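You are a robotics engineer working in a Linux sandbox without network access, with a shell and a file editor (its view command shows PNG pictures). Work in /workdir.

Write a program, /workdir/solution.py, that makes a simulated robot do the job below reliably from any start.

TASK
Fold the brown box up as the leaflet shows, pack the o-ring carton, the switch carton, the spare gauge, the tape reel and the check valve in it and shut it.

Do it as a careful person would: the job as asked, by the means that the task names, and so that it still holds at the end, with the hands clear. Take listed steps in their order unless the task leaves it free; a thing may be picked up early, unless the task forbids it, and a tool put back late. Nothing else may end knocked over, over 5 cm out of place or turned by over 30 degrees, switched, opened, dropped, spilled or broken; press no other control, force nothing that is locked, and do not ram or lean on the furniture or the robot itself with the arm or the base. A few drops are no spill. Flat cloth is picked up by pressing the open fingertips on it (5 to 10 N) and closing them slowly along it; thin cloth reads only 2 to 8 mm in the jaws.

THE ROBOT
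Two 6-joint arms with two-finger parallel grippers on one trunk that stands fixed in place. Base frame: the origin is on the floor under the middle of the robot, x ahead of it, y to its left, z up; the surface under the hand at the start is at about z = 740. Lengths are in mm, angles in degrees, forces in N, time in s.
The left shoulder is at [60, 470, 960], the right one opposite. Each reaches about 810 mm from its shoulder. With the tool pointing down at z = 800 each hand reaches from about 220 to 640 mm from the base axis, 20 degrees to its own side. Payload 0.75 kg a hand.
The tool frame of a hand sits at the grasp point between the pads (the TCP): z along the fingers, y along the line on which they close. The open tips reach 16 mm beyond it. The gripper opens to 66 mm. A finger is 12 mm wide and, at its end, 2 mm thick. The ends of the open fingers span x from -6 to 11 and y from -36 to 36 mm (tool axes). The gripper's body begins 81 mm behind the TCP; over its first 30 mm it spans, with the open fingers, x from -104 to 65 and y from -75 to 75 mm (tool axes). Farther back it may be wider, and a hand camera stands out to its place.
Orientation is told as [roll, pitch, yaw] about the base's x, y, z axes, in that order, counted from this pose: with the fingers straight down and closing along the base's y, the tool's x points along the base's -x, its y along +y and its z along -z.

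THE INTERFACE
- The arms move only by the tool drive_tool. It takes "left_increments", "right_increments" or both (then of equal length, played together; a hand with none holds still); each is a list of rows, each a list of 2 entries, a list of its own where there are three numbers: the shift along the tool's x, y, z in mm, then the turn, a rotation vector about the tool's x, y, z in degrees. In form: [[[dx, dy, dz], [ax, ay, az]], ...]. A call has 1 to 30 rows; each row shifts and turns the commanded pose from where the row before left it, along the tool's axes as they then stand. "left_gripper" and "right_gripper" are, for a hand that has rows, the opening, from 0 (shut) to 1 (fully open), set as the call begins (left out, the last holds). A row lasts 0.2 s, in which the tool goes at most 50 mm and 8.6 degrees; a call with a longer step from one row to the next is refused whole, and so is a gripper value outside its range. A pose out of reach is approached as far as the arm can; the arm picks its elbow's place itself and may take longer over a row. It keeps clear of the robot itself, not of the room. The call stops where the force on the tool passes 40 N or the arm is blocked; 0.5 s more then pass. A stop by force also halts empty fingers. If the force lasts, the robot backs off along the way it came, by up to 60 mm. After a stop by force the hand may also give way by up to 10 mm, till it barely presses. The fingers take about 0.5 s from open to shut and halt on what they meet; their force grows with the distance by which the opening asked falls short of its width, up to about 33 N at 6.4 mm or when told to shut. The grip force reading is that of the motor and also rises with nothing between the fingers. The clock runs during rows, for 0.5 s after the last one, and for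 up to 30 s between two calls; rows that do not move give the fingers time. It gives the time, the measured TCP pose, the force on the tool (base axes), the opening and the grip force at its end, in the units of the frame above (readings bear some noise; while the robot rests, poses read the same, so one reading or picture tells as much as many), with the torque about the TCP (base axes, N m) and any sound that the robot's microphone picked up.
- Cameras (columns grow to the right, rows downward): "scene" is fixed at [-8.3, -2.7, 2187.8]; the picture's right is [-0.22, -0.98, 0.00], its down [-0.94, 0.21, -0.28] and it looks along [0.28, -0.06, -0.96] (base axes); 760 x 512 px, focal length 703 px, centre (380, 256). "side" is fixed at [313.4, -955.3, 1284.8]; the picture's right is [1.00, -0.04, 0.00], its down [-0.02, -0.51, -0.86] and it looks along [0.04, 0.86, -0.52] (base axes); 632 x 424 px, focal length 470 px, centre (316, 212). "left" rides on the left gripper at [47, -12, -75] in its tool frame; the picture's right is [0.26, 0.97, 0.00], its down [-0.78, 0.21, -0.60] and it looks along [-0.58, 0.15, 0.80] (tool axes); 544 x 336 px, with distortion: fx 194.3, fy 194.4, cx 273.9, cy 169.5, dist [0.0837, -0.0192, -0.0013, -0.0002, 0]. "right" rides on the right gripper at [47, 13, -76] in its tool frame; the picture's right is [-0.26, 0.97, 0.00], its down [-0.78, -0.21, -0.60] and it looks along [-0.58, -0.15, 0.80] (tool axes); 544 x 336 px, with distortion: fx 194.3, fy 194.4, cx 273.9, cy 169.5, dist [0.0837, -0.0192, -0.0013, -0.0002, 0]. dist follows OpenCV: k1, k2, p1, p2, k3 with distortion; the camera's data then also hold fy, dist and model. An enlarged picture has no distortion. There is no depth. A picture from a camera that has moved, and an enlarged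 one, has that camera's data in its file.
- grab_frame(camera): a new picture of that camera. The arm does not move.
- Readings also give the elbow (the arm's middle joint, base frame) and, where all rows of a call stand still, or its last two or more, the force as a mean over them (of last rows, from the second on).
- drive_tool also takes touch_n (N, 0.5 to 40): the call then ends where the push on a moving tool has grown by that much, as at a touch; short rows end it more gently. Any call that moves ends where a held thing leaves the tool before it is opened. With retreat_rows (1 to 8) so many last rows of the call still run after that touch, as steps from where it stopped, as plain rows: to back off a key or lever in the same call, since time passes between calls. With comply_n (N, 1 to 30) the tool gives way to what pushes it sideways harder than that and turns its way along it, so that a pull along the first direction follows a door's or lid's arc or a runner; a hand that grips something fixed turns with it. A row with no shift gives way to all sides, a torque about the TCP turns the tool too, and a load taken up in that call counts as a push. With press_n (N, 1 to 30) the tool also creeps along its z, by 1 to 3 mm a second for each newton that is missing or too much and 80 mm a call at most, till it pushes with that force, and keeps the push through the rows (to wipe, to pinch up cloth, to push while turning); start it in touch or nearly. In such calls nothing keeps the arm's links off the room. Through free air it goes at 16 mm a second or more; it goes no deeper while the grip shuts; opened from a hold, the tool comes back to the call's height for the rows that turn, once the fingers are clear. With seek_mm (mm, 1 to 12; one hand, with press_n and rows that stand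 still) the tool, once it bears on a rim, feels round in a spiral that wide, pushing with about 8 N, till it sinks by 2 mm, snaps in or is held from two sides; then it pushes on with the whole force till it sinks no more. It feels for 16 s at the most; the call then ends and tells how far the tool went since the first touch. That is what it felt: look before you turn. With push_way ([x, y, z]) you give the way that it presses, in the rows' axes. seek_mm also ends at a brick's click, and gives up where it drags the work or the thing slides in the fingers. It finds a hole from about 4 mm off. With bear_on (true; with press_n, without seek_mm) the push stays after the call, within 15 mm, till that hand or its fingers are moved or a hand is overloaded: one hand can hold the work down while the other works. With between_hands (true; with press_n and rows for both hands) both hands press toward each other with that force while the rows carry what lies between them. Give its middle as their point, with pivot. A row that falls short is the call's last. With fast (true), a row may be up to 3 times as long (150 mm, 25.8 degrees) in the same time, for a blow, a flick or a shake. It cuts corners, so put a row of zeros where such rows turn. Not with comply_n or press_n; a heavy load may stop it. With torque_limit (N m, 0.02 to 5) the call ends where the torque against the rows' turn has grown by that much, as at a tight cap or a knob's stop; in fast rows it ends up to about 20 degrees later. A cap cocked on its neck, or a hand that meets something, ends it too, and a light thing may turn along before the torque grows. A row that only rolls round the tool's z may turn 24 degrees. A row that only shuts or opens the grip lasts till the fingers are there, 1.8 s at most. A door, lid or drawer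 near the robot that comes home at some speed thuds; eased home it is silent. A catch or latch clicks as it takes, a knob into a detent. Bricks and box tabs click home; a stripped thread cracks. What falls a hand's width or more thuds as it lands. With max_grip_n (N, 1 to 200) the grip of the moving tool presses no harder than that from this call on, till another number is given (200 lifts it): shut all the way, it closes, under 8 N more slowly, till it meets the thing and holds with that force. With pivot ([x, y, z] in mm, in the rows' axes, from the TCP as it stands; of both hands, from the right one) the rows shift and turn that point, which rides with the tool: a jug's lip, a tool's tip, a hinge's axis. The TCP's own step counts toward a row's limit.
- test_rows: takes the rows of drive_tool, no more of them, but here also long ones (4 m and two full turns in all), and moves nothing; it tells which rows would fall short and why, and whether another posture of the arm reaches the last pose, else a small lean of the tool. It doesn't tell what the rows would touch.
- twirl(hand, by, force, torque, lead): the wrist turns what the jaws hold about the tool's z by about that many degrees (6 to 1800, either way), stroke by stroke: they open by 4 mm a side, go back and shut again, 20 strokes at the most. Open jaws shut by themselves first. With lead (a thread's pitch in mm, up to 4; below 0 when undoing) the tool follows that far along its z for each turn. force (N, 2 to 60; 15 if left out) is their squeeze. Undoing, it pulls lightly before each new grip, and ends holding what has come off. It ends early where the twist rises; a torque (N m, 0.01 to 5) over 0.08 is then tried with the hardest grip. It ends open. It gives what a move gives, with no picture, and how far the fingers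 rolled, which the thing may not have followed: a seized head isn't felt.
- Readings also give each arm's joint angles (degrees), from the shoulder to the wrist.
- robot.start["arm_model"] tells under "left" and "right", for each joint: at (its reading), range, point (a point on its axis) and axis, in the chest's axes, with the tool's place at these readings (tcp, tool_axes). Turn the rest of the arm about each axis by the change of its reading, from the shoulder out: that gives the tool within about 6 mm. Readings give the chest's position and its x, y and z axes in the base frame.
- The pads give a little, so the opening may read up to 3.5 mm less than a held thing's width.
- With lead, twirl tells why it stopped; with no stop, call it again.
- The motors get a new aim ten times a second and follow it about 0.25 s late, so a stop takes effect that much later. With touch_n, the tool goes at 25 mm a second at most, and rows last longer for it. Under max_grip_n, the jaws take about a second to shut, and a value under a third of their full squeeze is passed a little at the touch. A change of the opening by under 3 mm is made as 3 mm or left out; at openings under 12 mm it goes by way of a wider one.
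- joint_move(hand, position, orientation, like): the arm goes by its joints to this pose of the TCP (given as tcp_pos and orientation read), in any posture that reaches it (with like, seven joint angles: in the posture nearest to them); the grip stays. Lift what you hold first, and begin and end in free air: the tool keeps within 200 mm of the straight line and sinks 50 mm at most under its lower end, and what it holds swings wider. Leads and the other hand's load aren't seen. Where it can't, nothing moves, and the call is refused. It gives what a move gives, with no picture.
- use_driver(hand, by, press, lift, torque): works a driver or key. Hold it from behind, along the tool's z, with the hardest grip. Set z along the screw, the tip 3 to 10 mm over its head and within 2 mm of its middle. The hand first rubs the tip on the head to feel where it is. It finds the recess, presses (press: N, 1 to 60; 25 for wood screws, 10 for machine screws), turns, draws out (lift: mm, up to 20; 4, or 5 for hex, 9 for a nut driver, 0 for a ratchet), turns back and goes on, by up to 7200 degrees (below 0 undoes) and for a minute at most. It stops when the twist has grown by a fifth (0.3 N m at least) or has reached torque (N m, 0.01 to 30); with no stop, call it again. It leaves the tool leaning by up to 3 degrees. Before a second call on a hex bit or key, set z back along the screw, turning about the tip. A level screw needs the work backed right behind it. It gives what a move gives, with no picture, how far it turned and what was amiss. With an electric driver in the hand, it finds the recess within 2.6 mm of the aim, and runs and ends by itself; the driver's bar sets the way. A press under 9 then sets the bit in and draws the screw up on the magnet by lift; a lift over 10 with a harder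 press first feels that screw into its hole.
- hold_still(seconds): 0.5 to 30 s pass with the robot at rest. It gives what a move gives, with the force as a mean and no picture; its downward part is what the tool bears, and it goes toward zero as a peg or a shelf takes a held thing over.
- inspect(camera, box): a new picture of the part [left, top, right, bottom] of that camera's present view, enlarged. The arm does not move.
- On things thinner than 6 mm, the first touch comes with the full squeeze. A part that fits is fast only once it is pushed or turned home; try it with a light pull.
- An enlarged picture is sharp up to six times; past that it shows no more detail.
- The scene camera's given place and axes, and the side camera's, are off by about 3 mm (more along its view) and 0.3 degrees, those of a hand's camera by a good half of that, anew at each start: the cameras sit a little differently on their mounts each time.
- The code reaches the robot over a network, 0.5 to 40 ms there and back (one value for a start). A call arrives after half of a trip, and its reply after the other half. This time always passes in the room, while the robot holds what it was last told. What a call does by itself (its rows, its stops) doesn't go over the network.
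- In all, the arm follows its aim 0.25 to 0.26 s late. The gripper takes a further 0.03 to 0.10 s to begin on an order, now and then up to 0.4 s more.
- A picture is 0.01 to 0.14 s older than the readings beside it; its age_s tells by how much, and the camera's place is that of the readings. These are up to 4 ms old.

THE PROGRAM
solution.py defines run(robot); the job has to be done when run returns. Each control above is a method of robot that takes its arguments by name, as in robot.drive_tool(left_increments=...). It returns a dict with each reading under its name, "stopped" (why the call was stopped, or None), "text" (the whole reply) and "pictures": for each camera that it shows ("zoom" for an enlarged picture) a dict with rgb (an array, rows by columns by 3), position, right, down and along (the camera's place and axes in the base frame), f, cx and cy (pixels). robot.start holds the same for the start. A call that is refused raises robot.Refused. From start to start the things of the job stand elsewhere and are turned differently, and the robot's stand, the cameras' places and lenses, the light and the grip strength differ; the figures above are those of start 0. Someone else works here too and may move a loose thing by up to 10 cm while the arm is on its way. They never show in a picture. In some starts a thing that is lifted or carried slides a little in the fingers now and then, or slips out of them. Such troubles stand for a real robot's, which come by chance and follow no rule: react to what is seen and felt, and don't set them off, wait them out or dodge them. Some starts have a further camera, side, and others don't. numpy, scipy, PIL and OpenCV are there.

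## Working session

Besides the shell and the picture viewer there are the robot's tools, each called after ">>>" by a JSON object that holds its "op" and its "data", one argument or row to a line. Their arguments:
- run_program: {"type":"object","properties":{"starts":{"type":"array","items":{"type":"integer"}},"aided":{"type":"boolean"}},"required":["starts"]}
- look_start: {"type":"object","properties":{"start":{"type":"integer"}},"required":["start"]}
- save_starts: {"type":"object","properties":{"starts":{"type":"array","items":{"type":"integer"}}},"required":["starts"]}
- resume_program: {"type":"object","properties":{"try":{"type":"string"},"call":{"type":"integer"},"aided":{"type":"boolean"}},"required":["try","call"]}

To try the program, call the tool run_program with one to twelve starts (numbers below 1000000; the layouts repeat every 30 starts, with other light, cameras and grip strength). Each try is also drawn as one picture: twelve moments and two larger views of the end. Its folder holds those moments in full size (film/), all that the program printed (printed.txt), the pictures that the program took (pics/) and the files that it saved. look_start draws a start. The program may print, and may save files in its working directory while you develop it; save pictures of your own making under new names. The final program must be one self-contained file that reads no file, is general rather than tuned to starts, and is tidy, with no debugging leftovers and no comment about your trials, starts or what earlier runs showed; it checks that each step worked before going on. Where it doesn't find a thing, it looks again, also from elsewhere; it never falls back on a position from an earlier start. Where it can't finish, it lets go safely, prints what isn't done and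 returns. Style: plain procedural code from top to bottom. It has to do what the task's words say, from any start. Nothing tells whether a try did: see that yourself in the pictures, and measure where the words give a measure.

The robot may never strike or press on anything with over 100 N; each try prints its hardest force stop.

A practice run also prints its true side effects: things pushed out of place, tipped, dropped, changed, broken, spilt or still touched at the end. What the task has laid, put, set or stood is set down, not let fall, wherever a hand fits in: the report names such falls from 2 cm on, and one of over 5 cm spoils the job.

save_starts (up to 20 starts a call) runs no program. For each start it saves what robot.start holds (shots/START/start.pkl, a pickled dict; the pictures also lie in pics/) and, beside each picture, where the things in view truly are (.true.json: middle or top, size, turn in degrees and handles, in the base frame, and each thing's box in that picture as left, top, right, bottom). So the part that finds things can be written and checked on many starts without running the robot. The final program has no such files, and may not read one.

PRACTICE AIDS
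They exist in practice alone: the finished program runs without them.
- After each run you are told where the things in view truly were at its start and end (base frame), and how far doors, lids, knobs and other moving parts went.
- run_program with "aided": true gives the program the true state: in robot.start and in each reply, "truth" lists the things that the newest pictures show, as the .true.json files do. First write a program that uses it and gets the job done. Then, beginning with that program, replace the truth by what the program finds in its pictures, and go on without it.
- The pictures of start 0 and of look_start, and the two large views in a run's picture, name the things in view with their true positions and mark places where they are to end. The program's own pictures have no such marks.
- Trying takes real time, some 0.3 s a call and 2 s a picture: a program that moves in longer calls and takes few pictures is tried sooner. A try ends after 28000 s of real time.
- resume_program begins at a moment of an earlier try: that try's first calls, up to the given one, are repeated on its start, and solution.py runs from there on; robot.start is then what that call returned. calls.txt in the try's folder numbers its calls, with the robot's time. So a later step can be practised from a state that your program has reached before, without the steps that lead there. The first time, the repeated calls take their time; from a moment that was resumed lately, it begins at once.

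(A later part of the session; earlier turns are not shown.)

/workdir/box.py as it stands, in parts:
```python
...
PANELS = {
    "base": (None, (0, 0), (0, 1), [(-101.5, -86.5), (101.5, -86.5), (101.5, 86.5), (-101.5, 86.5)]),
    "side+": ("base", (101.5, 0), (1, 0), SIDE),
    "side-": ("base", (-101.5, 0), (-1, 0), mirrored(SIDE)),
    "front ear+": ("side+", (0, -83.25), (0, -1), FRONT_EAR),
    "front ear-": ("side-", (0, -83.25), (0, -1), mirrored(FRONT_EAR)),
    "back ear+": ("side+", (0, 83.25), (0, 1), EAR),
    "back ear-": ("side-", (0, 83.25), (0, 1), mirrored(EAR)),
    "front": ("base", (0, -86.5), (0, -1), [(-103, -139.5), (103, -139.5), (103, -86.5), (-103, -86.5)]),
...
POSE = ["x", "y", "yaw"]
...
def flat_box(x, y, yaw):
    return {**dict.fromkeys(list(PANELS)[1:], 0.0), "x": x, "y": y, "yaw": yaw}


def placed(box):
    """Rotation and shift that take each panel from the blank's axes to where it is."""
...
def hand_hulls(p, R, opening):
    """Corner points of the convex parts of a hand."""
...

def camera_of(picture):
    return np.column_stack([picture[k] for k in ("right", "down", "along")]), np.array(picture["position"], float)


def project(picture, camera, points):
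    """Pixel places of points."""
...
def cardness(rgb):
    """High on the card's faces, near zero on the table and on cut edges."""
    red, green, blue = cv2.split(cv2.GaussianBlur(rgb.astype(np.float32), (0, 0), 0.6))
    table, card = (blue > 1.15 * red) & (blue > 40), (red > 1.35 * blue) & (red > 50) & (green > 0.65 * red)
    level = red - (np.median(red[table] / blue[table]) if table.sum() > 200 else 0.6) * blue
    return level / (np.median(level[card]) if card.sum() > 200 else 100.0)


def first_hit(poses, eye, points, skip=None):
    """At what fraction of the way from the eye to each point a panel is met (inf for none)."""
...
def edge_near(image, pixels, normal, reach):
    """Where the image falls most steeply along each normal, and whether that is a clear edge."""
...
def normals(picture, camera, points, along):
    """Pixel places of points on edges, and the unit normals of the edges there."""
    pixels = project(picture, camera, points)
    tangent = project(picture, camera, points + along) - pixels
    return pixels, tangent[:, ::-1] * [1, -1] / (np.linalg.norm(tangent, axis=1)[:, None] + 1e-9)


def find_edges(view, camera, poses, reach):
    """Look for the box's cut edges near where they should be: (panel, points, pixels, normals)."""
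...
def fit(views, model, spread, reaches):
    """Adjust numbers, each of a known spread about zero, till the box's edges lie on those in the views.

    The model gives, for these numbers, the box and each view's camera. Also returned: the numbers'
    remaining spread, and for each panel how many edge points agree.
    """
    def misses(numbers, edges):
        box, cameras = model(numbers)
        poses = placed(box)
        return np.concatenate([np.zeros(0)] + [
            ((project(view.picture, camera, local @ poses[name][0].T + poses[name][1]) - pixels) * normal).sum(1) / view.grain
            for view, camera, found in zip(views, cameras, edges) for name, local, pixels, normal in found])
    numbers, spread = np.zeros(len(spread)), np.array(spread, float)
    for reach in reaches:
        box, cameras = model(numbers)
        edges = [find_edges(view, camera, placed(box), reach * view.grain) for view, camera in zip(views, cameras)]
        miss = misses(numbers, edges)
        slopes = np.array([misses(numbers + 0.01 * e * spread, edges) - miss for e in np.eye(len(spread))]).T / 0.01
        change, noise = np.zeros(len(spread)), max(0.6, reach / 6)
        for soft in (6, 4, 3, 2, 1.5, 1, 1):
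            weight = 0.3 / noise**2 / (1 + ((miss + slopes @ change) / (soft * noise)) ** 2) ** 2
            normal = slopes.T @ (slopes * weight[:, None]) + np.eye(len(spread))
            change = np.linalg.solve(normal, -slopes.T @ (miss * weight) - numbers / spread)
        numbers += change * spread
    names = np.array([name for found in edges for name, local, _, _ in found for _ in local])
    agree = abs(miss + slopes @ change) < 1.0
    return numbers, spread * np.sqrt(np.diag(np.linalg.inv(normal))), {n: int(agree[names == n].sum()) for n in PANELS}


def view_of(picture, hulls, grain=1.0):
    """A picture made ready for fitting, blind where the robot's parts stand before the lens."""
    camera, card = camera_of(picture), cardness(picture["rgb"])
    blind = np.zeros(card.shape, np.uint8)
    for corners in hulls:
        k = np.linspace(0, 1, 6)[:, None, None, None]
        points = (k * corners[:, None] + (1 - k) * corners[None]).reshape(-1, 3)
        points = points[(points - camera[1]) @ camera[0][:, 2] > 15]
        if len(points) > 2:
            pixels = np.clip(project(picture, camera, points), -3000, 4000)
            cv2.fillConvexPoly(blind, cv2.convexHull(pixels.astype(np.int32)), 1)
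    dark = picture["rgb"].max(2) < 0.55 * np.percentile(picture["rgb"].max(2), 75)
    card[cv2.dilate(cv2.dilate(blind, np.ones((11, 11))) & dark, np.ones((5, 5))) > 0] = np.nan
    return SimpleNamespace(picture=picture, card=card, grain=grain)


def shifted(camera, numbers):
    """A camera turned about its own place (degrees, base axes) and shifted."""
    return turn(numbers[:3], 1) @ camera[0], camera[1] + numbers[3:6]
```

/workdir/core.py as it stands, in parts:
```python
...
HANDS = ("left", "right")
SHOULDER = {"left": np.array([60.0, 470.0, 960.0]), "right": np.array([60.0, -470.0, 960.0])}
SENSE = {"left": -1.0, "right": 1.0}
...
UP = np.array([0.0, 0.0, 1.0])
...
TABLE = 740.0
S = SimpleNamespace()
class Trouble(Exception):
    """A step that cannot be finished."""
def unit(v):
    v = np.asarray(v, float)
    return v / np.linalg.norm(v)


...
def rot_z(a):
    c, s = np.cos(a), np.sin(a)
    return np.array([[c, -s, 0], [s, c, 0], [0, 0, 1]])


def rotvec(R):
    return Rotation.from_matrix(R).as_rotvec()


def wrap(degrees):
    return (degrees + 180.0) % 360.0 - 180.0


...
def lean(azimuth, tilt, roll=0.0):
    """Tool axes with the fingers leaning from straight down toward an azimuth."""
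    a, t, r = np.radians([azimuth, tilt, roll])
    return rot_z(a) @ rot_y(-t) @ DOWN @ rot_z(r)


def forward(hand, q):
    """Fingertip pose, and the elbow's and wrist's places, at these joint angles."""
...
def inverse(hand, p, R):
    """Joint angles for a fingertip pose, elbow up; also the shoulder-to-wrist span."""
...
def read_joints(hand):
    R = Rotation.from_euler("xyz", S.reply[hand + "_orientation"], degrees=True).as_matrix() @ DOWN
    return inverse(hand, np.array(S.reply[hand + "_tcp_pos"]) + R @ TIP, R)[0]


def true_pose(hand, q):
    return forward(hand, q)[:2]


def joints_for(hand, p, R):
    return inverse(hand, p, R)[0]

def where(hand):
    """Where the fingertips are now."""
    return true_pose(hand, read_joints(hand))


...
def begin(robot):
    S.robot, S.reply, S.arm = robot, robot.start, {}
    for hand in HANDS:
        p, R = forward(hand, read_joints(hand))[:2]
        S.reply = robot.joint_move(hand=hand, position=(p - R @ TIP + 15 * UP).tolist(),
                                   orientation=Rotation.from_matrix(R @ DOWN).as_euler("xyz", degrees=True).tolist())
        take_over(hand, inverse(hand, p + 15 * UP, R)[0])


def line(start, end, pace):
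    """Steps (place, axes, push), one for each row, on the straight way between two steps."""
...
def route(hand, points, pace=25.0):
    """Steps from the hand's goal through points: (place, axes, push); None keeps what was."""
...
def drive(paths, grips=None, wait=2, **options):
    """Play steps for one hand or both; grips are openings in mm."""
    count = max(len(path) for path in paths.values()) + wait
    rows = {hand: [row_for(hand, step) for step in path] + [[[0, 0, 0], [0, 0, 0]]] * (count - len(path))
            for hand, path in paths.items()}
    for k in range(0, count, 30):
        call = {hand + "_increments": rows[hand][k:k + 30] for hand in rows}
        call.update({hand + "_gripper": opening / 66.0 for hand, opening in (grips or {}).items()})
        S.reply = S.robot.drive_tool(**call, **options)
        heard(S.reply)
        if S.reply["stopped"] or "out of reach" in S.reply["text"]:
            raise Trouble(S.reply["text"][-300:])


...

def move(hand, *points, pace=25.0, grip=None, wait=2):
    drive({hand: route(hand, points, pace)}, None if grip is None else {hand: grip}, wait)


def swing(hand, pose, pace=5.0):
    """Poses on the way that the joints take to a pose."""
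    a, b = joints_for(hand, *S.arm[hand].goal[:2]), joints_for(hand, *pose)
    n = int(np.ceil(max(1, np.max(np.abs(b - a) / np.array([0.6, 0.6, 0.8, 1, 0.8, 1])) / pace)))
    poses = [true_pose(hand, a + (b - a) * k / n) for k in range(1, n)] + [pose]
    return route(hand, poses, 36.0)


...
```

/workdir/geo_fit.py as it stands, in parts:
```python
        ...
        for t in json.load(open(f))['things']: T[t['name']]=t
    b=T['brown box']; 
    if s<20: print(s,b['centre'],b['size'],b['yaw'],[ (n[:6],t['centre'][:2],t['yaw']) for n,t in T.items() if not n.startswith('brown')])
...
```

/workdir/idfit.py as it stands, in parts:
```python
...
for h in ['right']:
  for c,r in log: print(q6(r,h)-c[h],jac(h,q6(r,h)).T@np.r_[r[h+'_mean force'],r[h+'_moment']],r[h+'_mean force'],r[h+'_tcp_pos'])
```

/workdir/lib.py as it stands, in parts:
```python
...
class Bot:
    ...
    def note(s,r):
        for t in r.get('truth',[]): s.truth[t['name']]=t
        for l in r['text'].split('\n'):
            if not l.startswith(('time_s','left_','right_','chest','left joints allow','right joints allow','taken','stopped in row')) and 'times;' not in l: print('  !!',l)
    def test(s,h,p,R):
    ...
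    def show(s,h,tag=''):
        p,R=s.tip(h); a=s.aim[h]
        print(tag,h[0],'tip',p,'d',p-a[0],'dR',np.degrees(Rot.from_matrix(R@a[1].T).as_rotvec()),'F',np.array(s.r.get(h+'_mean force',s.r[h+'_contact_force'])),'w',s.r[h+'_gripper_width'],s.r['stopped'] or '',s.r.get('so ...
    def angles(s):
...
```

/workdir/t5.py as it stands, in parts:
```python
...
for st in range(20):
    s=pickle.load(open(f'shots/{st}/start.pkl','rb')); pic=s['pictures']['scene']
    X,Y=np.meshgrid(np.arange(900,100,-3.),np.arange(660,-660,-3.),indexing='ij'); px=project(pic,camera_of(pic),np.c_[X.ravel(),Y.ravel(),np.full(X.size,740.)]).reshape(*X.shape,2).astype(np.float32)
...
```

View /workdir/v/a.png

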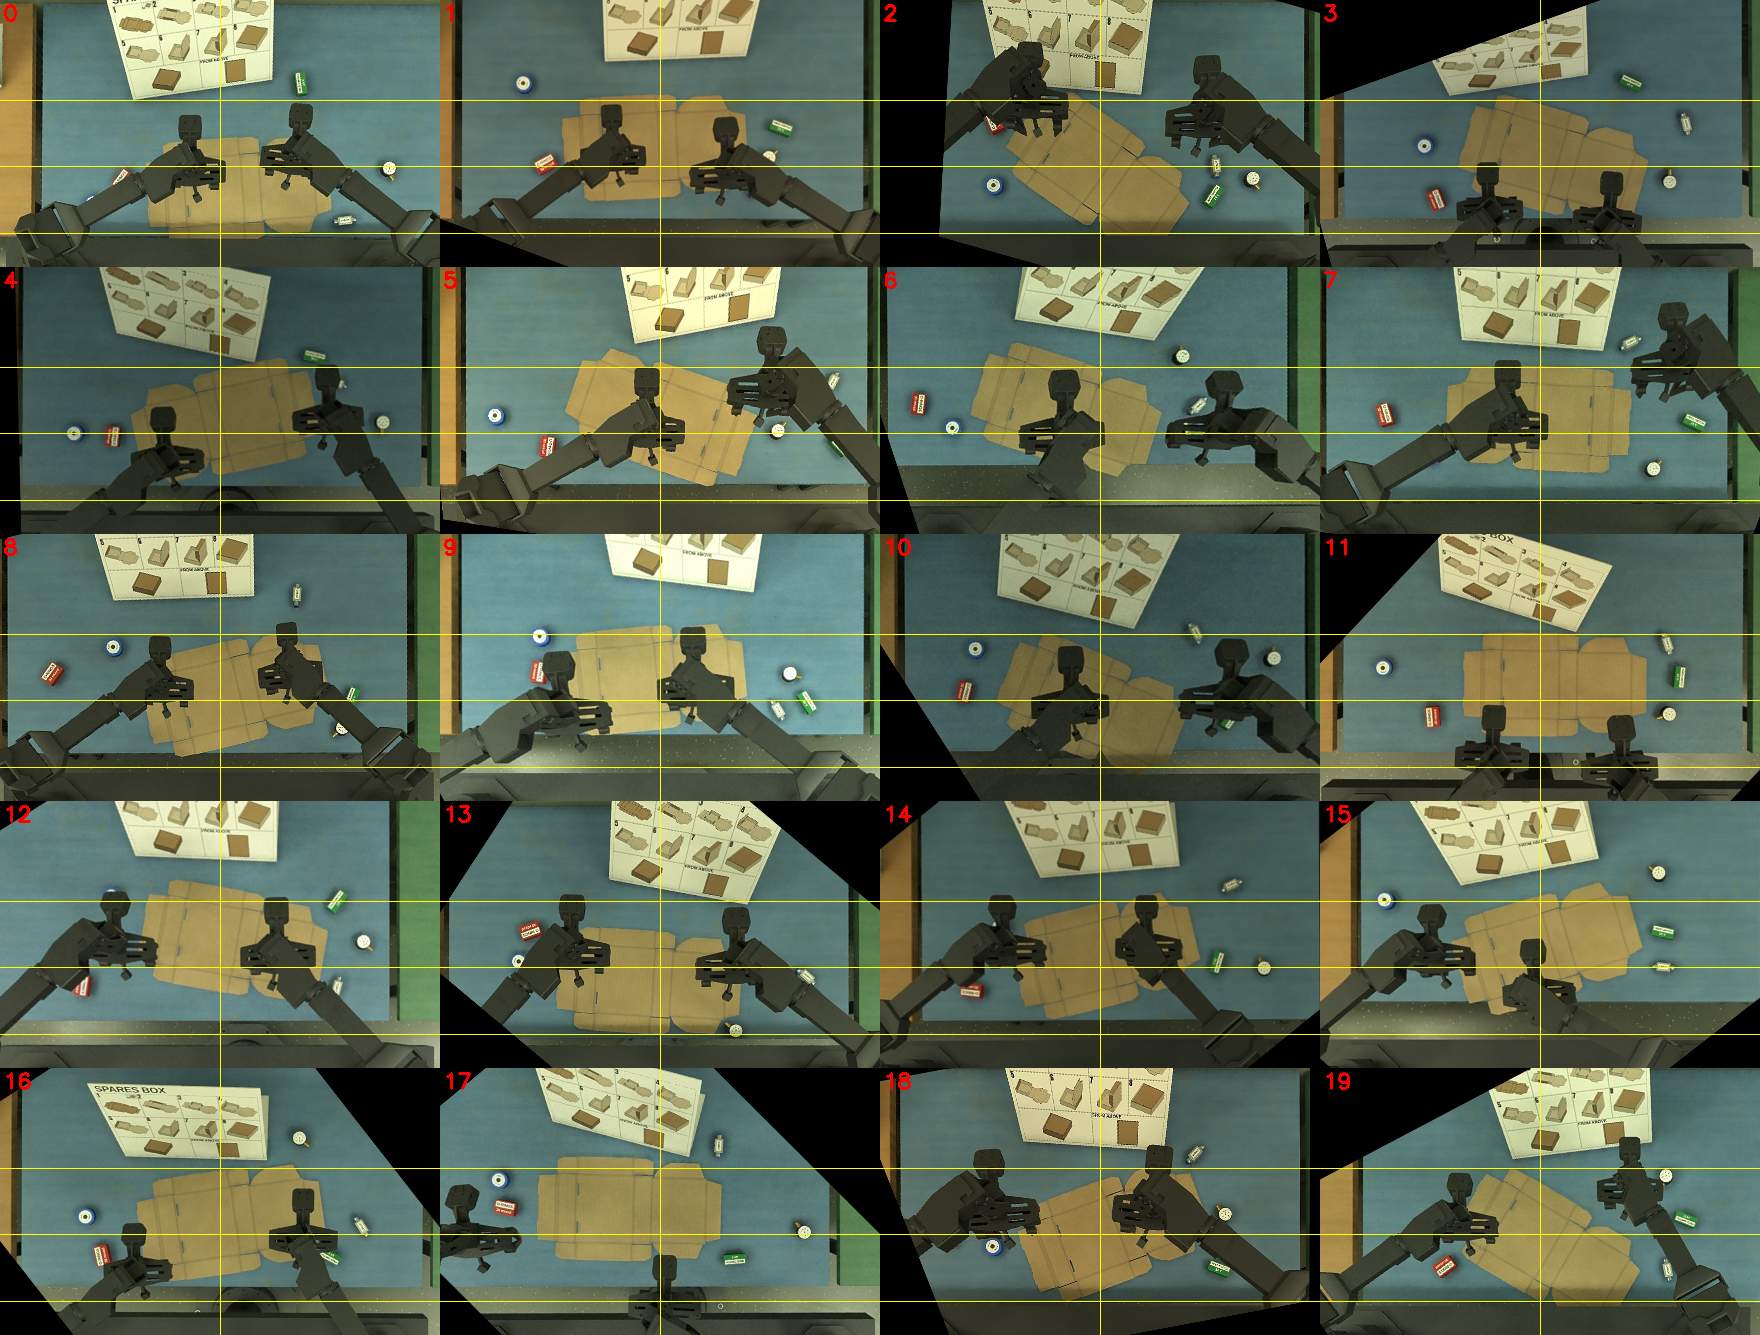

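View /workdir/v/b.png

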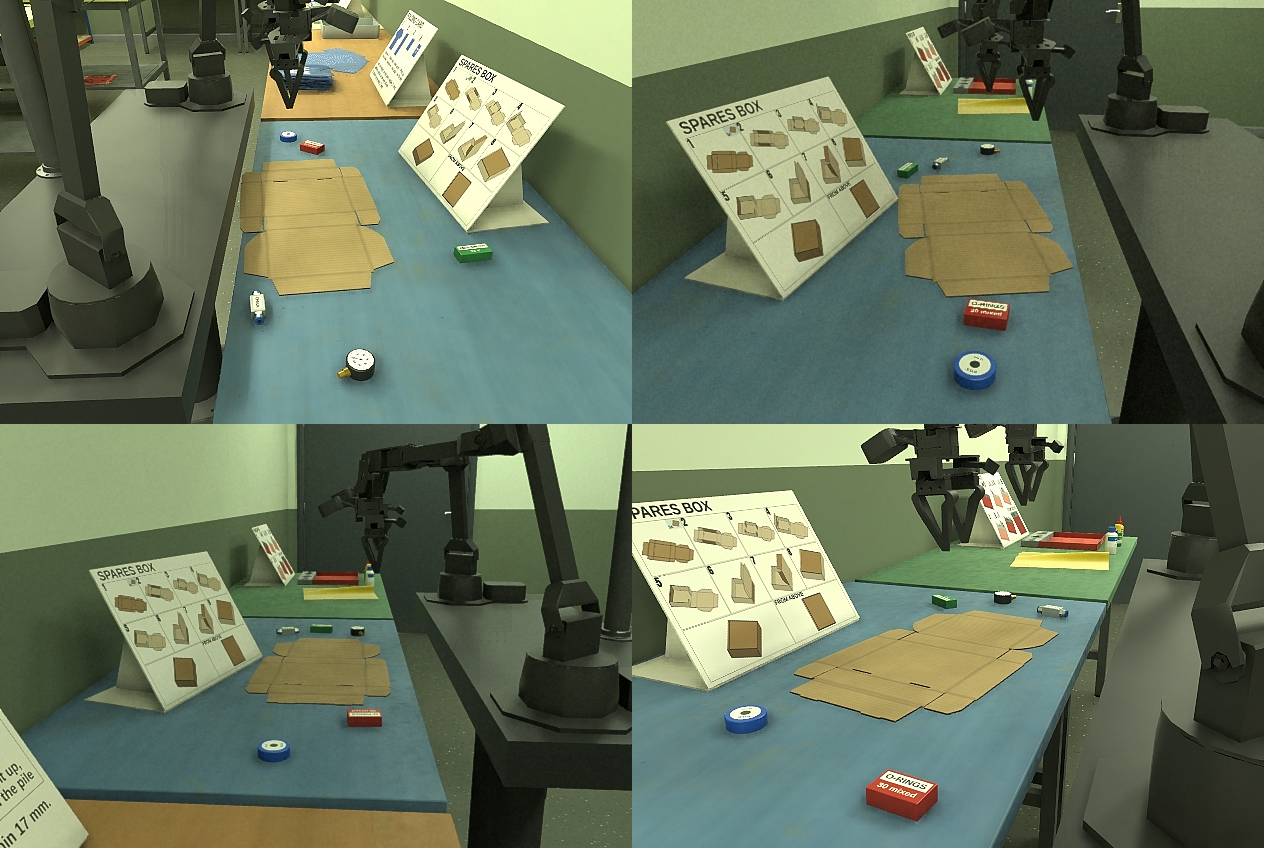

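```bash
cd /workdir
python3 - <<'E'
s=open('core.py').read()
s=s.replace('''    return forward(hand, q)[:2]


def joints_for(hand, p, R):
    return inverse(hand, p, R)[0]''','''    return forward(hand, q + S.offset[hand])[:2]


def joints_for(hand, p, R):
    return inverse(hand, p, R)[0] - S.offset[hand]''')
s=s.replace('''    S.robot, S.reply, S.arm = robot, robot.start, {}
    for hand in HANDS:
''','''    S.robot, S.reply, S.arm = robot, robot.start, {}
    S.offset = {hand: np.zeros(6) for hand in HANDS}
    for hand in HANDS:
''')
s=s.replace('''    count = max(len(path) for path in paths.values()) + wait
''','''    count = max(len(path) for path in paths.values()) + wait
    for hand in paths:
        paths[hand] = paths[hand] or [S.arm[hand].goal]
''')
s=s.replace('''def move(hand, *points, pace=25.0, grip=None, wait=2):
    drive({hand: route(hand, points, pace)}, None if grip is None else {hand: grip}, wait)''','''def move(hand, *points, pace=25.0, grip=None, wait=2, **options):
    drive({hand: route(hand, points, pace)}, None if grip is None else {hand: grip}, wait, **options)''')
open('core.py','w').write(s)
E
cat > see.py <<'E'


def opening(hand):
    return S.reply[hand + "_gripper_width"]


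def note_mounts(start):
    """Each hand camera's pose in its tool's axes."""
    S.mount, S.slip = {}, {hand: np.zeros(3) for hand in HANDS}
    for hand in HANDS:
        (p, R), (axes, eye) = forward(hand, read_joints(hand))[:2], camera_of(start["pictures"][hand])
        S.mount[hand] = (R.T @ axes, R.T @ (eye - p))


def hand_view(hand):
    """A view from a hand's camera, with the joint angles at which it was taken."""
    reply = S.robot.grab_frame(camera=hand)
    heard(reply)
    picture = reply["pictures"][hand]
    axes, eye = camera_of(picture)
    R = Rotation.from_matrix(axes @ S.mount[hand][0].T).as_matrix()
    p = eye - R @ S.mount[hand][1]
    q = inverse(hand, p, R)[0]
    hulls = hand_hulls(*true_pose(hand, q), opening(hand))[:2] + arm_hulls(other(hand))
    view = view_of(picture, hand_camera(hand, q + S.offset[hand]), hulls)
    view.hand, view.q = hand, q
    return view


def hand_camera(hand, q):
    p, R = forward(hand, q)[:2]
    return R @ S.mount[hand][0], p + R @ (S.mount[hand][1] + S.slip[hand])


def scene_view(centre=None, half=0.0):
    """A view from the overhead camera: all of it, or enlarged about a place."""
    if centre is None:
        reply = S.robot.grab_frame(camera="scene")
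        S.scene = picture = reply["pictures"]["scene"]
    else:
        corners = project(S.scene, shifted(camera_of(S.scene), S.scene_error),
                          centre + half * np.array([[1, 0, 0], [0, 1, 0], [-1, 0, 0], [0, -1, 0]]))
        middle, radius = corners.mean(0), np.linalg.norm(corners - corners.mean(0), axis=1).max()
        limit = np.array(S.scene["rgb"].shape[1::-1])
        box = np.concatenate([np.clip(middle - radius, 0, limit - 20), np.clip(middle + radius, 20, limit)])
        reply = S.robot.inspect(camera="scene", box=box.astype(int).tolist())
        picture = reply["pictures"]["zoom"]
    heard(reply)
    view = view_of(picture, shifted(camera_of(picture), S.scene_error), arm_hulls("left") + arm_hulls("right"))
    view.hand = None
    return view


def from_above(view, image, z, step):
    """An image of a view laid out on a level plane; also the x and y of its rows and columns."""
    xs, ys = np.arange(100, 900, step), np.arange(-700, 700, step)
    grid = np.stack([*np.meshgrid(xs, ys, indexing="ij"), np.full((len(xs), len(ys)), z)], -1)
    pixels = project(view.picture, view.camera, grid.reshape(-1, 3)).reshape(len(xs), len(ys), 2)
    return cv2.remap(image, pixels.astype(np.float32), None, cv2.INTER_LINEAR), xs, ys


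def search_box(view):
    """Find the box, folded as it is known to be, anywhere on the table."""
    red, green, blue = cv2.split(view.picture["rgb"].astype(np.float32))
    score = ((red > 1.25 * blue) & (view.card > 0.4)).astype(np.float32) - (blue > 1.1 * red)
    score, xs, ys = from_above(view, score, TABLE, 4.0)
    score, best = np.pad(score, 100), (-np.inf,)
    for yaw in range(0, 360, 3):
        shape = np.zeros((201, 201), np.uint8)
        for name, (R, t) in placed({**S.box, "x": 0, "y": 0, "yaw": yaw}).items():
            corners = np.array(PANELS[name][3]) @ R[:2, :2].T + t[:2]
            cv2.fillConvexPoly(shape, np.round(corners[:, ::-1] / 4 + 100).astype(np.int32), 1)
        pattern = 2.0 * shape - cv2.dilate(shape, np.ones((9, 9)))
        _, value, _, (column, row) = cv2.minMaxLoc(cv2.matchTemplate(score, pattern.astype(np.float32), cv2.TM_CCORR))
        best = max(best, (value / abs(pattern).sum(), xs[row], ys[column], yaw))
    S.box.update(x=best[1], y=best[2], yaw=best[3])
    return best[0] > 0.5


def fit_box(views, spreads, reaches):
    """Fit the named measures of the box to views; the cameras may be a little off."""
    names, before = list(spreads), dict(S.box)

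    def model(numbers):
        box = {**before, **{name: before[name] + change for name, change in zip(names, numbers)}}
        return box, [shifted(view.camera, slack) for view, slack in zip(views, numbers[len(names):].reshape(-1, 6))]
    slack = [[0.2, 0.2, 0.2, 0.8, 0.8, 0.8] if view.hand else [0.02, 0.02, 0.02, 0.5, 0.5, 0.5] for view in views]
    numbers, doubt, agree = fit(views, model, [*spreads.values(), *np.ravel(slack)], reaches)
    S.box, cameras = model(numbers)
    seen(views, cameras)
    return dict(zip(names, doubt)), agree


def seen(views, cameras):
    pass


def finger_slip(hand, views):
    """How far a hand's camera sits off its stated place, from the outline of the open fingertips."""
    points, along = [], []
    for s in (1, -1):
        corners = np.array([(10.1, s * 45.2, -22), (6.5, s * 33, 0), (-4, s * 33, 0), (-11.8, s * 35.1, -22)])
        for a, b in zip(corners, corners[1:]):
            points += list(np.linspace(a, b, 12)[2:-2])
            along += [s * unit(a - b)] * 8
    points, picture, (axes, eye) = np.array(points), views[0].picture, S.mount[hand]
    bright = np.max([view.picture["rgb"].max(2) for view in views], 0).astype(np.float32)
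    dark = np.clip(1.25 - 1.5 * bright / np.median(bright[:100]), 0, 1)
    slip = np.zeros(3)
    for reach in (14, 8, 4, 3):
        pixels, normal = normals(picture, (axes, eye + slip), points, np.array(along))
        pixels, good = edge_near(dark, pixels, normal, reach)
        slip = least_squares(lambda d: np.r_[((project(picture, (axes, eye + d), points) - pixels) * normal).sum(1)[good], d / 8],
                             slip, loss="soft_l1", f_scale=0.5).x
    return slip


def park(hands=HANDS):
    """Take hands up and out to their own sides."""
    for hand in hands:
        rise(hand)
    drive({hand: swing(hand, (np.array([330.0, -SENSE[hand] * 560, 1020.0]), lean(SENSE[hand] * 10, 5))) for hand in hands})


def rise(hand, height=880.0):
    p = S.arm[hand].goal[0]
    if p[2] < height - 1:
        inward = unit([*(SHOULDER[hand] - p)[:2], 0])
        move(hand, (p, None, np.zeros(3)), p + (height - p[2]) * UP, wait=0)


def calibrate():
    """Find the blank, and learn from it how far the joints and cameras are off."""
    S.scene_error, S.box = np.zeros(6), flat_box(0, 0, 0)
    park()
    if not any(search_box(scene_view()) for _ in range(3)):
        raise Trouble("the blank is not to be seen")
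    fit_box([scene_view()], {"x": 10, "y": 10, "yaw": 4}, (10, 6, 3, 2))
    overhead, views = scene_view(box_point(0, 70), 330), []
    for hand in HANDS:
        s = -SENSE[hand]
        for x, y, z, facing, azimuth, tilt in ((330, 280, 880, -50, 0, 0), (480, 210, 850, -115, -45, 15), (440, 60, 860, -90, -10, 25),
                                               (310, 70, 850, -15, -90, 20), (330, 150, 890, -45, 135, 15), (380, 200, 830, -75, -100, 25)):
            R = lean(s * azimuth, tilt, s * (azimuth - facing))
            drive({hand: swing(hand, (np.array([x, s * y + 0.5 * S.box["y"], z]), R))}, {hand: 66}, wait=4)
            views.append(hand_view(hand))
        S.slip[hand] = finger_slip(hand, views[-6:])
        park([hand])

    def model(numbers):
        offset = dict(zip(HANDS, (numbers[3:9], numbers[9:15])))
        box = flat_box(*(numbers[:3] + [S.box[name] for name in POSE]))
        return box, [hand_camera(view.hand, view.q + offset[view.hand]) for view in views]
    numbers, _, agree = fit(views, model, [8, 8, 0.6] + [1, 1.5, 1.5, 3, 3, 3] * 2, (36, 30, 22, 14, 8, 5, 3, 3))
    S.box, cameras = model(numbers)
    seen(views, cameras)
    if sum(agree.values()) < 600:
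        raise Trouble("the hand cameras do not show the blank")
    for hand, offset in zip(HANDS, (numbers[3:9], numbers[9:15])):
        S.offset[hand] = offset
        S.arm[hand].goal = (*true_pose(hand, S.arm[hand].wish), np.zeros(3))
    S.scene_error = fit([overhead], lambda numbers: (S.box, [shifted(overhead.camera, numbers)]),
                        [0.3, 0.3, 0.3, 3, 3, 6], (30, 20, 10, 5, 3))[0]
E
python3 - <<'E'
s=open('/workdir/box.py').read()
s=s.replace('''def view_of(picture, hulls, grain=1.0):''','''def view_of(picture, camera, hulls):''').replace('''    camera, card = camera_of(picture), cardness(picture["rgb"])
''','''    card = cardness(picture["rgb"])
''').replace("card=card, grain=grain)","camera=camera, card=card)").replace(" / view.grain\n","\n").replace("reach * view.grain","reach")
s=s.replace('''def camera_of(picture):''','''def other(hand):
    return HANDS[hand == "left"]


def arm_hulls(hand, pose=None, width=None):
    """Corner points of the convex parts of a hand and its arm, where they are or would be."""
    p, R = pose or where(hand)
    _, _, elbow, wrist = forward(hand, inverse(hand, p, R)[0])
    cube = 32 * np.array([(x, y, z) for x in (-1, 1) for y in (-1, 1) for z in (-1, 1)])
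    links = [np.vstack([a + cube, b + cube]) for a, b in ((wrist, elbow), (elbow, SHOULDER[hand]))]
    return hand_hulls(p, R, opening(hand) if width is None else width) + links


def box_point(x, y, z=0.0):
    """A place given in the box's axes, z from the table."""
    return rot_z(np.radians(S.box["yaw"])) @ [x, y, z] + [S.box["x"], S.box["y"], TABLE]


def camera_of(picture):''')
open('/workdir/box.py','w').write(s)
t=open('/workdir/tools.py').read().replace("('core','box','dev')","('core','box','see','ops','dev')").replace("reach*view.grain","reach")
t=t[:t.index("def overlay")]+t[t.index("MOUNT="):]
open('/workdir/tools.py','w').write(t)
E
touch ops.py
cat > dev.py <<'E'
import pickle,json,time
np.set_printoptions(precision=1,suppress=True,linewidth=170)
TR={}
def heard(r):
    for t in r.get('truth',[]): TR[t['name']]=t
    for l in r['text'].split('\n'):
        if not l.startswith(('time_s','left_','right_','chest','left joints allow','right joints allow','taken','stops so far')) and 'times;' not in l: print('  !!',l[:200])
SHORT={'right side':'side+','left side':'side-','right front ear':'front ear+','left front ear':'front ear-','right back ear':'back ear+','left back ear':'back ear-','front wall':'front','wall top':'rim','inner wall':'inner','back wall':'back','lid':'lid','lid flap':'flap','right lid wing':'wing+','left lid wing':'wing-'}
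AB=lambda n:''.join(w[0] for w in n[:-1].split()).upper()+n[-1] if n[-1] in '+-' else n
def true_angles(): return {SHORT[n[10:]]:t['now'] for n,t in TR.items() if 'now' in t}
def angles(): return ' '.join('%s=%.0f'%(AB(n),a) for n,a in true_angles().items() if abs(a)>1)
def show(h,tag=''):
    p,R=where(h); b=TR.get('brown box',{}); g=S.arm[h].goal
    print(tag,h[0],'d',p-g[0],'rot',np.degrees(rotvec(R@g[1].T)),'F',np.array(S.reply.get(h+'_mean force',S.reply[h+'_contact_force'])),'w',S.reply[h+'_gripper_width'],S.reply[h+'_grasp_force'],'|',angles())
def proj(pic,P):
    D=np.asarray(P,float)-np.asarray(pic['position']); z=D@pic['along']
    return pic['cx']+pic['f']*(D@pic['right'])/z,pic['cy']+pic['f']*(D@pic['down'])/z
CAMS={}
def zoom(cam,P,half):
    if cam not in CAMS: CAMS[cam]=S.robot.start['pictures'].get(cam) or S.robot.grab_frame(camera=cam)['pictures'][cam]
    pic=CAMS[cam]; P=np.array(P,float); u,v=proj(pic,P); w=pic['f']*half/np.linalg.norm(P-pic['position']); H,W=pic['rgb'].shape[:2]
    r=S.robot.inspect(camera=cam,box=[int(max(0,u-w)),int(max(0,v-w*.67)),int(min(W,u+w)),int(min(H,v+w*.67))]); heard(r)
    return r['pictures']['zoom']
NS=[0]
def snap(tag,half=170,hand=None):
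    NS[0]+=1; im=np.ascontiguousarray(zoom('side',(S.arm[hand].goal[0]+box_point(0,0,30))/2 if hand else box_point(0,0,30),half)['rgb'][...,::-1]); im=cv2.resize(im,(600,400),interpolation=cv2.INTER_AREA)
    cv2.putText(im,tag,(4,18),0,.6,(0,0,255),2); cv2.imwrite('snap%02d.png'%NS[0],im)
    if hand: show(hand,tag)
    else: print(tag,angles())
def overlay(view,camera,box,reach=3,scale=None):
    scale=scale or (2 if view.picture['rgb'].shape[1]<600 else 1)
    im=view.picture['rgb'].copy(); im[np.isnan(view.card),2]+=40
    im=cv2.resize(im,None,fx=scale,fy=scale,interpolation=cv2.INTER_CUBIC); poses=placed(box)
    for name,(R,t) in poses.items():
        P=np.c_[np.array(PANELS[name][3],float),np.zeros(len(PANELS[name][3]))]; P[:,2]=1.5*np.sign((camera[1]-t)@R[:,2])
        P=np.concatenate([np.linspace(a,b,14) for a,b in zip(P,np.roll(P,-1,0))])@R.T+t
        ok=((P-camera[1])@camera[0][:,2]>20)&(first_hit(poses,camera[1],P,name)>.97)
        px=(project(view.picture,camera,P)+.5)*scale-.5
        for a,b,o,o2 in zip(px,px[1:],ok,ok[1:]):
            if o and o2 and abs(a).max()<5000 and abs(b).max()<5000: cv2.line(im,tuple((a*16).astype(int)),tuple((b*16).astype(int)),(0,255,0),1,cv2.LINE_AA,4)
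    for name,local,px,n in find_edges(view,camera,poses,reach):
        for p in px: cv2.circle(im,tuple(((p+.5)*scale-.5).round().astype(int)),1,(255,0,0),-1)
    return im
def sheet(ims,cols,name='v/a.png',width=None):
    if width: ims=[cv2.resize(i,(width,int(i.shape[0]*width/i.shape[1])),interpolation=cv2.INTER_AREA) for i in ims]
    h=max(i.shape[0] for i in ims); w=max(i.shape[1] for i in ims); out=np.zeros((h*-(-len(ims)//cols),w*cols,3),np.uint8)
    for k,i in enumerate(ims): out[k//cols*h:k//cols*h+i.shape[0],k%cols*w:k%cols*w+i.shape[1]]=i
    cv2.imwrite(name,out[...,::-1])
NV=[0]
def seen(views,cameras):
    NV[0]+=1; sheet([overlay(v,c,S.box) for v,c in zip(views,cameras)],min(3,len(views)),'look%02d.jpg'%NV[0],660)
    b=TR.get('brown box'); ta=true_angles()
    if b: print('look%02d'%NV[0],'box',np.array([S.box[k] for k in POSE]),'err',np.array([S.box['x']-b['centre'][0],S.box['y']-b['centre'][1],wrap(S.box['yaw']-b['yaw'])]),' '.join('%s=%.0f(%.0f)'%(AB(n),S.box[n],ta.get(n,0)) for n in list(PANELS)[1:] if abs(S.box[n])>1.5 or abs(ta.get(n,0))>1.5))
class Counted:
    def __init__(s,robot,n=0): s.r,s.n,s.start,s.Refused=robot,n,robot.start,robot.Refused
    def __getattr__(s,k):
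        def f(**a):
            r=getattr(s.r,k)(**a); s.n+=1; return r
        return f
def save(tag):
    d=dict(vars(S)); r=d.pop('robot'); pickle.dump((d,TR,CAMS,r.n),open(f'state_{tag}.pkl','wb')); print('== saved',tag,'at call',r.n)
def load(robot,run,tag):
    d,t,c,n=pickle.load(open(f'/workdir/runs/{run}/state_{tag}.pkl','rb')); vars(S).update(d); TR.update(t); CAMS.update(c); S.robot=Counted(robot,n)
E
cat > solution.py <<'E'
for f in ('core','box','see','ops','dev'): exec(open(f'/workdir/{f}.py').read())
def run(robot):
    S.reply=robot.start; note_mounts(robot.start); heard(robot.start); zoom_=robot.start['pictures']['side']; CAMS['side']=zoom_
    begin(Counted(robot)); calibrate(); print(S.offset,S.slip,S.scene_error); save('cal')
E
```

```text
(no output)
```

>>> {"op": "run_program", "data": {
  "starts": [11,8],
  "aided": true
}}

```text
start 11: the program ran to its end; ended at 73 s after 34 calls; force stops 0; side effects: none; picture: runs/025_start11/film.png
truly, at the start (base frame, mm): brown box middle [451.0, 29.0, 741.0], turned 180.0 degrees; o-ring carton middle [356.0, 317.0, 750.0], turned 5.0 degrees; brown box inside top [451.0, 27.0, 743.0], turned 180.0 degrees; switch carton middle [476.0, -413.0, 750.0], turned 175.0 degrees; spare gauge middle [365.0, -374.0, 751.0], turned -156.0 degrees; tape reel middle [500.0, 465.0, 748.0], turned 98.0 degrees; check valve middle [576.0, -376.0, 750.0], turned -162.0 degrees; brown box right front ear middle [324.0, 142.0, 741.0], turned to -0.0 degrees (shut 90.0, open 0.0); brown box right side middle [323.0, 29.0, 741.0], turned to 0.0 degrees (shut 90.0, open 0.0); brown box front wall middle [452.0, 142.0, 741.0], turned to -0.0 degrees (shut 90.0, open 0.0); brown box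 right back ear middle [323.0, -83.0, 741.0], turned to 0.0 degrees (shut 90.0, open 0.0); brown box right lid wing middle [333.0, -195.0, 741.0], turned to 0.0 degrees (shut 90.0, open 0.0); brown box wall top middle [452.0, 172.0, 741.0], turned to -0.0 degrees (shut 90.0, open 0.0); brown box inner wall middle [452.0, 201.0, 741.0], turned to -0.0 degrees (shut 90.0, open 0.0); brown box back wall middle [451.0, -85.0, 741.0], turned to -0.0 degrees (shut 90.0, open 0.0); brown box lid middle [450.0, -193.0, 741.0], turned to 0.0 degrees (shut 90.0, open 0.0)
truly, at the end (base frame, mm): brown box middle [451.0, 29.0, 741.0], turned 180.0 degrees; o-ring carton middle [356.0, 317.0, 750.0], turned 5.0 degrees; brown box inside top [451.0, 27.0, 743.0], turned 180.0 degrees; switch carton middle [476.0, -413.0, 750.0], turned 175.0 degrees; spare gauge middle [365.0, -374.0, 751.0], turned -156.0 degrees; tape reel middle [500.0, 465.0, 748.0], turned 98.0 degrees; check valve middle [576.0, -376.0, 750.0], turned -162.0 degrees; brown box lid flap middle [450.0, -296.0, 741.0], turned to 0.0 degrees (shut 90.0, open 0.0)
truly, parts that move: brown box right front ear turns from 90 (shut) to 0 (open) degrees: -0 at the start, -0 to -0 on the way, -0 at the end; brown box right side turns from 90 (shut) to 0 (open) degrees: 0 at the start, 0 to 0 on the way, 0 at the end; brown box front wall turns from 90 (shut) to 0 (open) degrees: -0 at the start, -0 to -0 on the way, -0 at the end; brown box right back ear turns from 90 (shut) to 0 (open) degrees: 0 at the start, 0 to 0 on the way, 0 at the end; brown box right lid wing turns from 90 (shut) to 0 (open) degrees: 0 at the start, 0 to 0 on the way, 0 at the end; brown box wall top turns from 90 (shut) to 0 (open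) degrees: -0 at the start, -0 to -0 on the way, -0 at the end; brown box inner wall turns from 90 (shut) to 0 (open) degrees: -0 at the start, -0 to -0 on the way, -0 at the end; brown box back wall turns from 90 (shut) to 0 (open) degrees: -0 at the start, -0 to -0 on the way, -0 at the end
look01 box [450.3  30.6 179.5] err [-0.7  1.6 -0.5] 
look02 box [448.5  32.1 180.2] err [-2.5  3.1  0.2] 
{'left': array([-0.4, -0.2,  0.2, -0.2,  1.7, -2.5]), 'right': array([ 0.2, -0.3,  0.3,  1. , -0.9, -3. ])} {'left': array([-2.5,  0.3,  0.7]), 'right': array([ 1.4,  2.2, -4.5])} [ 0.1  0.1  0.7 -1.3  0.2 -1.4]
== saved cal at call 34

start 8: the program ran to its end; ended at 74 s after 34 calls; force stops 0; side effects: none; picture: runs/025_start8/film.png
truly, at the start (base frame, mm): brown box middle [410.0, 28.0, 741.0], turned -167.0 degrees; o-ring carton middle [480.0, 500.0, 750.0], turned -36.0 degrees; brown box inside top [411.0, 27.0, 743.0], turned -167.0 degrees; switch carton middle [404.0, -388.0, 750.0], turned -22.0 degrees; spare gauge middle [311.0, -356.0, 751.0], turned -140.0 degrees; tape reel middle [558.0, 318.0, 748.0], turned -5.0 degrees; check valve middle [713.0, -228.0, 750.0], turned 176.0 degrees; brown box right lid wing middle [347.0, -217.0, 741.0], turned to 0.0 degrees (shut 90.0, open 0.0); brown box lid middle [460.0, -187.0, 741.0], turned to 0.0 degrees (shut 90.0, open 0.0); brown box front wall middle [385.0, 139.0, 741.0], turned to -0.0 degrees (shut 90.0, open 0.0); brown box right back ear middle [311.0, -110.0, 741.0], turned to 0.0 degrees (shut 90.0, open 0.0); brown box wall top middle [378.0, 168.0, 741.0], turned to -0.0 degrees (shut 90.0, open 0.0); brown box right front ear middle [260.0, 109.0, 741.0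], turned to -0.0 degrees (shut 90.0, open 0.0); brown box inner wall middle [371.0, 196.0, 741.0], turned to -0.0 degrees (shut 90.0, open 0.0); brown box back wall middle [436.0, -82.0, 741.0], turned to -0.0 degrees (shut 90.0, open 0.0); brown box lid flap middle [484.0, -288.0, 741.0], turned to 0.0 degrees (shut 90.0, open 0.0)
truly, at the end (base frame, mm): brown box middle [410.0, 28.0, 741.0], turned -167.0 degrees; o-ring carton middle [480.0, 500.0, 750.0], turned -36.0 degrees; brown box inside top [411.0, 27.0, 743.0], turned -167.0 degrees; switch carton middle [404.0, -388.0, 750.0], turned -22.0 degrees; spare gauge middle [311.0, -356.0, 751.0], turned -140.0 degrees; tape reel middle [558.0, 318.0, 748.0], turned -5.0 degrees; check valve middle [713.0, -228.0, 750.0], turned 176.0 degrees; brown box lid flap middle [484.0, -288.0, 741.0], turned to 0.0 degrees (shut 90.0, open 0.0)
truly, parts that move: brown box right lid wing turns from 90 (shut) to 0 (open) degrees: 0 at the start, 0 to 0 on the way, 0 at the end; brown box lid turns from 90 (shut) to 0 (open) degrees: 0 at the start, 0 to 0 on the way, 0 at the end; brown box front wall turns from 90 (shut) to 0 (open) degrees: -0 at the start, -0 to -0 on the way, -0 at the end; brown box right back ear turns from 90 (shut) to 0 (open) degrees: 0 at the start, 0 to 0 on the way, 0 at the end; brown box wall top turns from 90 (shut) to 0 (open) degrees: -0 at the start, -0 to -0 on the way, -0 at the end; brown box right front ear turns from 90 (shut) to 0 (open) degrees: -0 at the start, -0 to -0 on the way, -0 at the end; brown box inner wall turns from 90 (shut) to 0 (open) degrees: -0 at the start, -0 to -0 on the way, -0 at the end; brown box back wall turns from 90 (shut) to 0 (open) degrees: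 -0 at the start, -0 to -0 on the way, -0 at the end
look01 box [409.2  27.6 193.2] err [-0.8 -0.4  0.2] 
look02 box [403.8  28.3 193.1] err [-6.2  0.3  0.1] 
{'left': array([ 0.3,  0. , -0. , -0.9,  2. , -0.4]), 'right': array([ 1.5,  0.7, -0.4, -4.6,  1.6, -2.4])} {'left': array([0.9, 0.2, 0.8]), 'right': array([1. , 0.6, 0.2])} [ 0.1  0.1 -0.  -1.  -1.4 -1.5]
== saved cal at call 34
```

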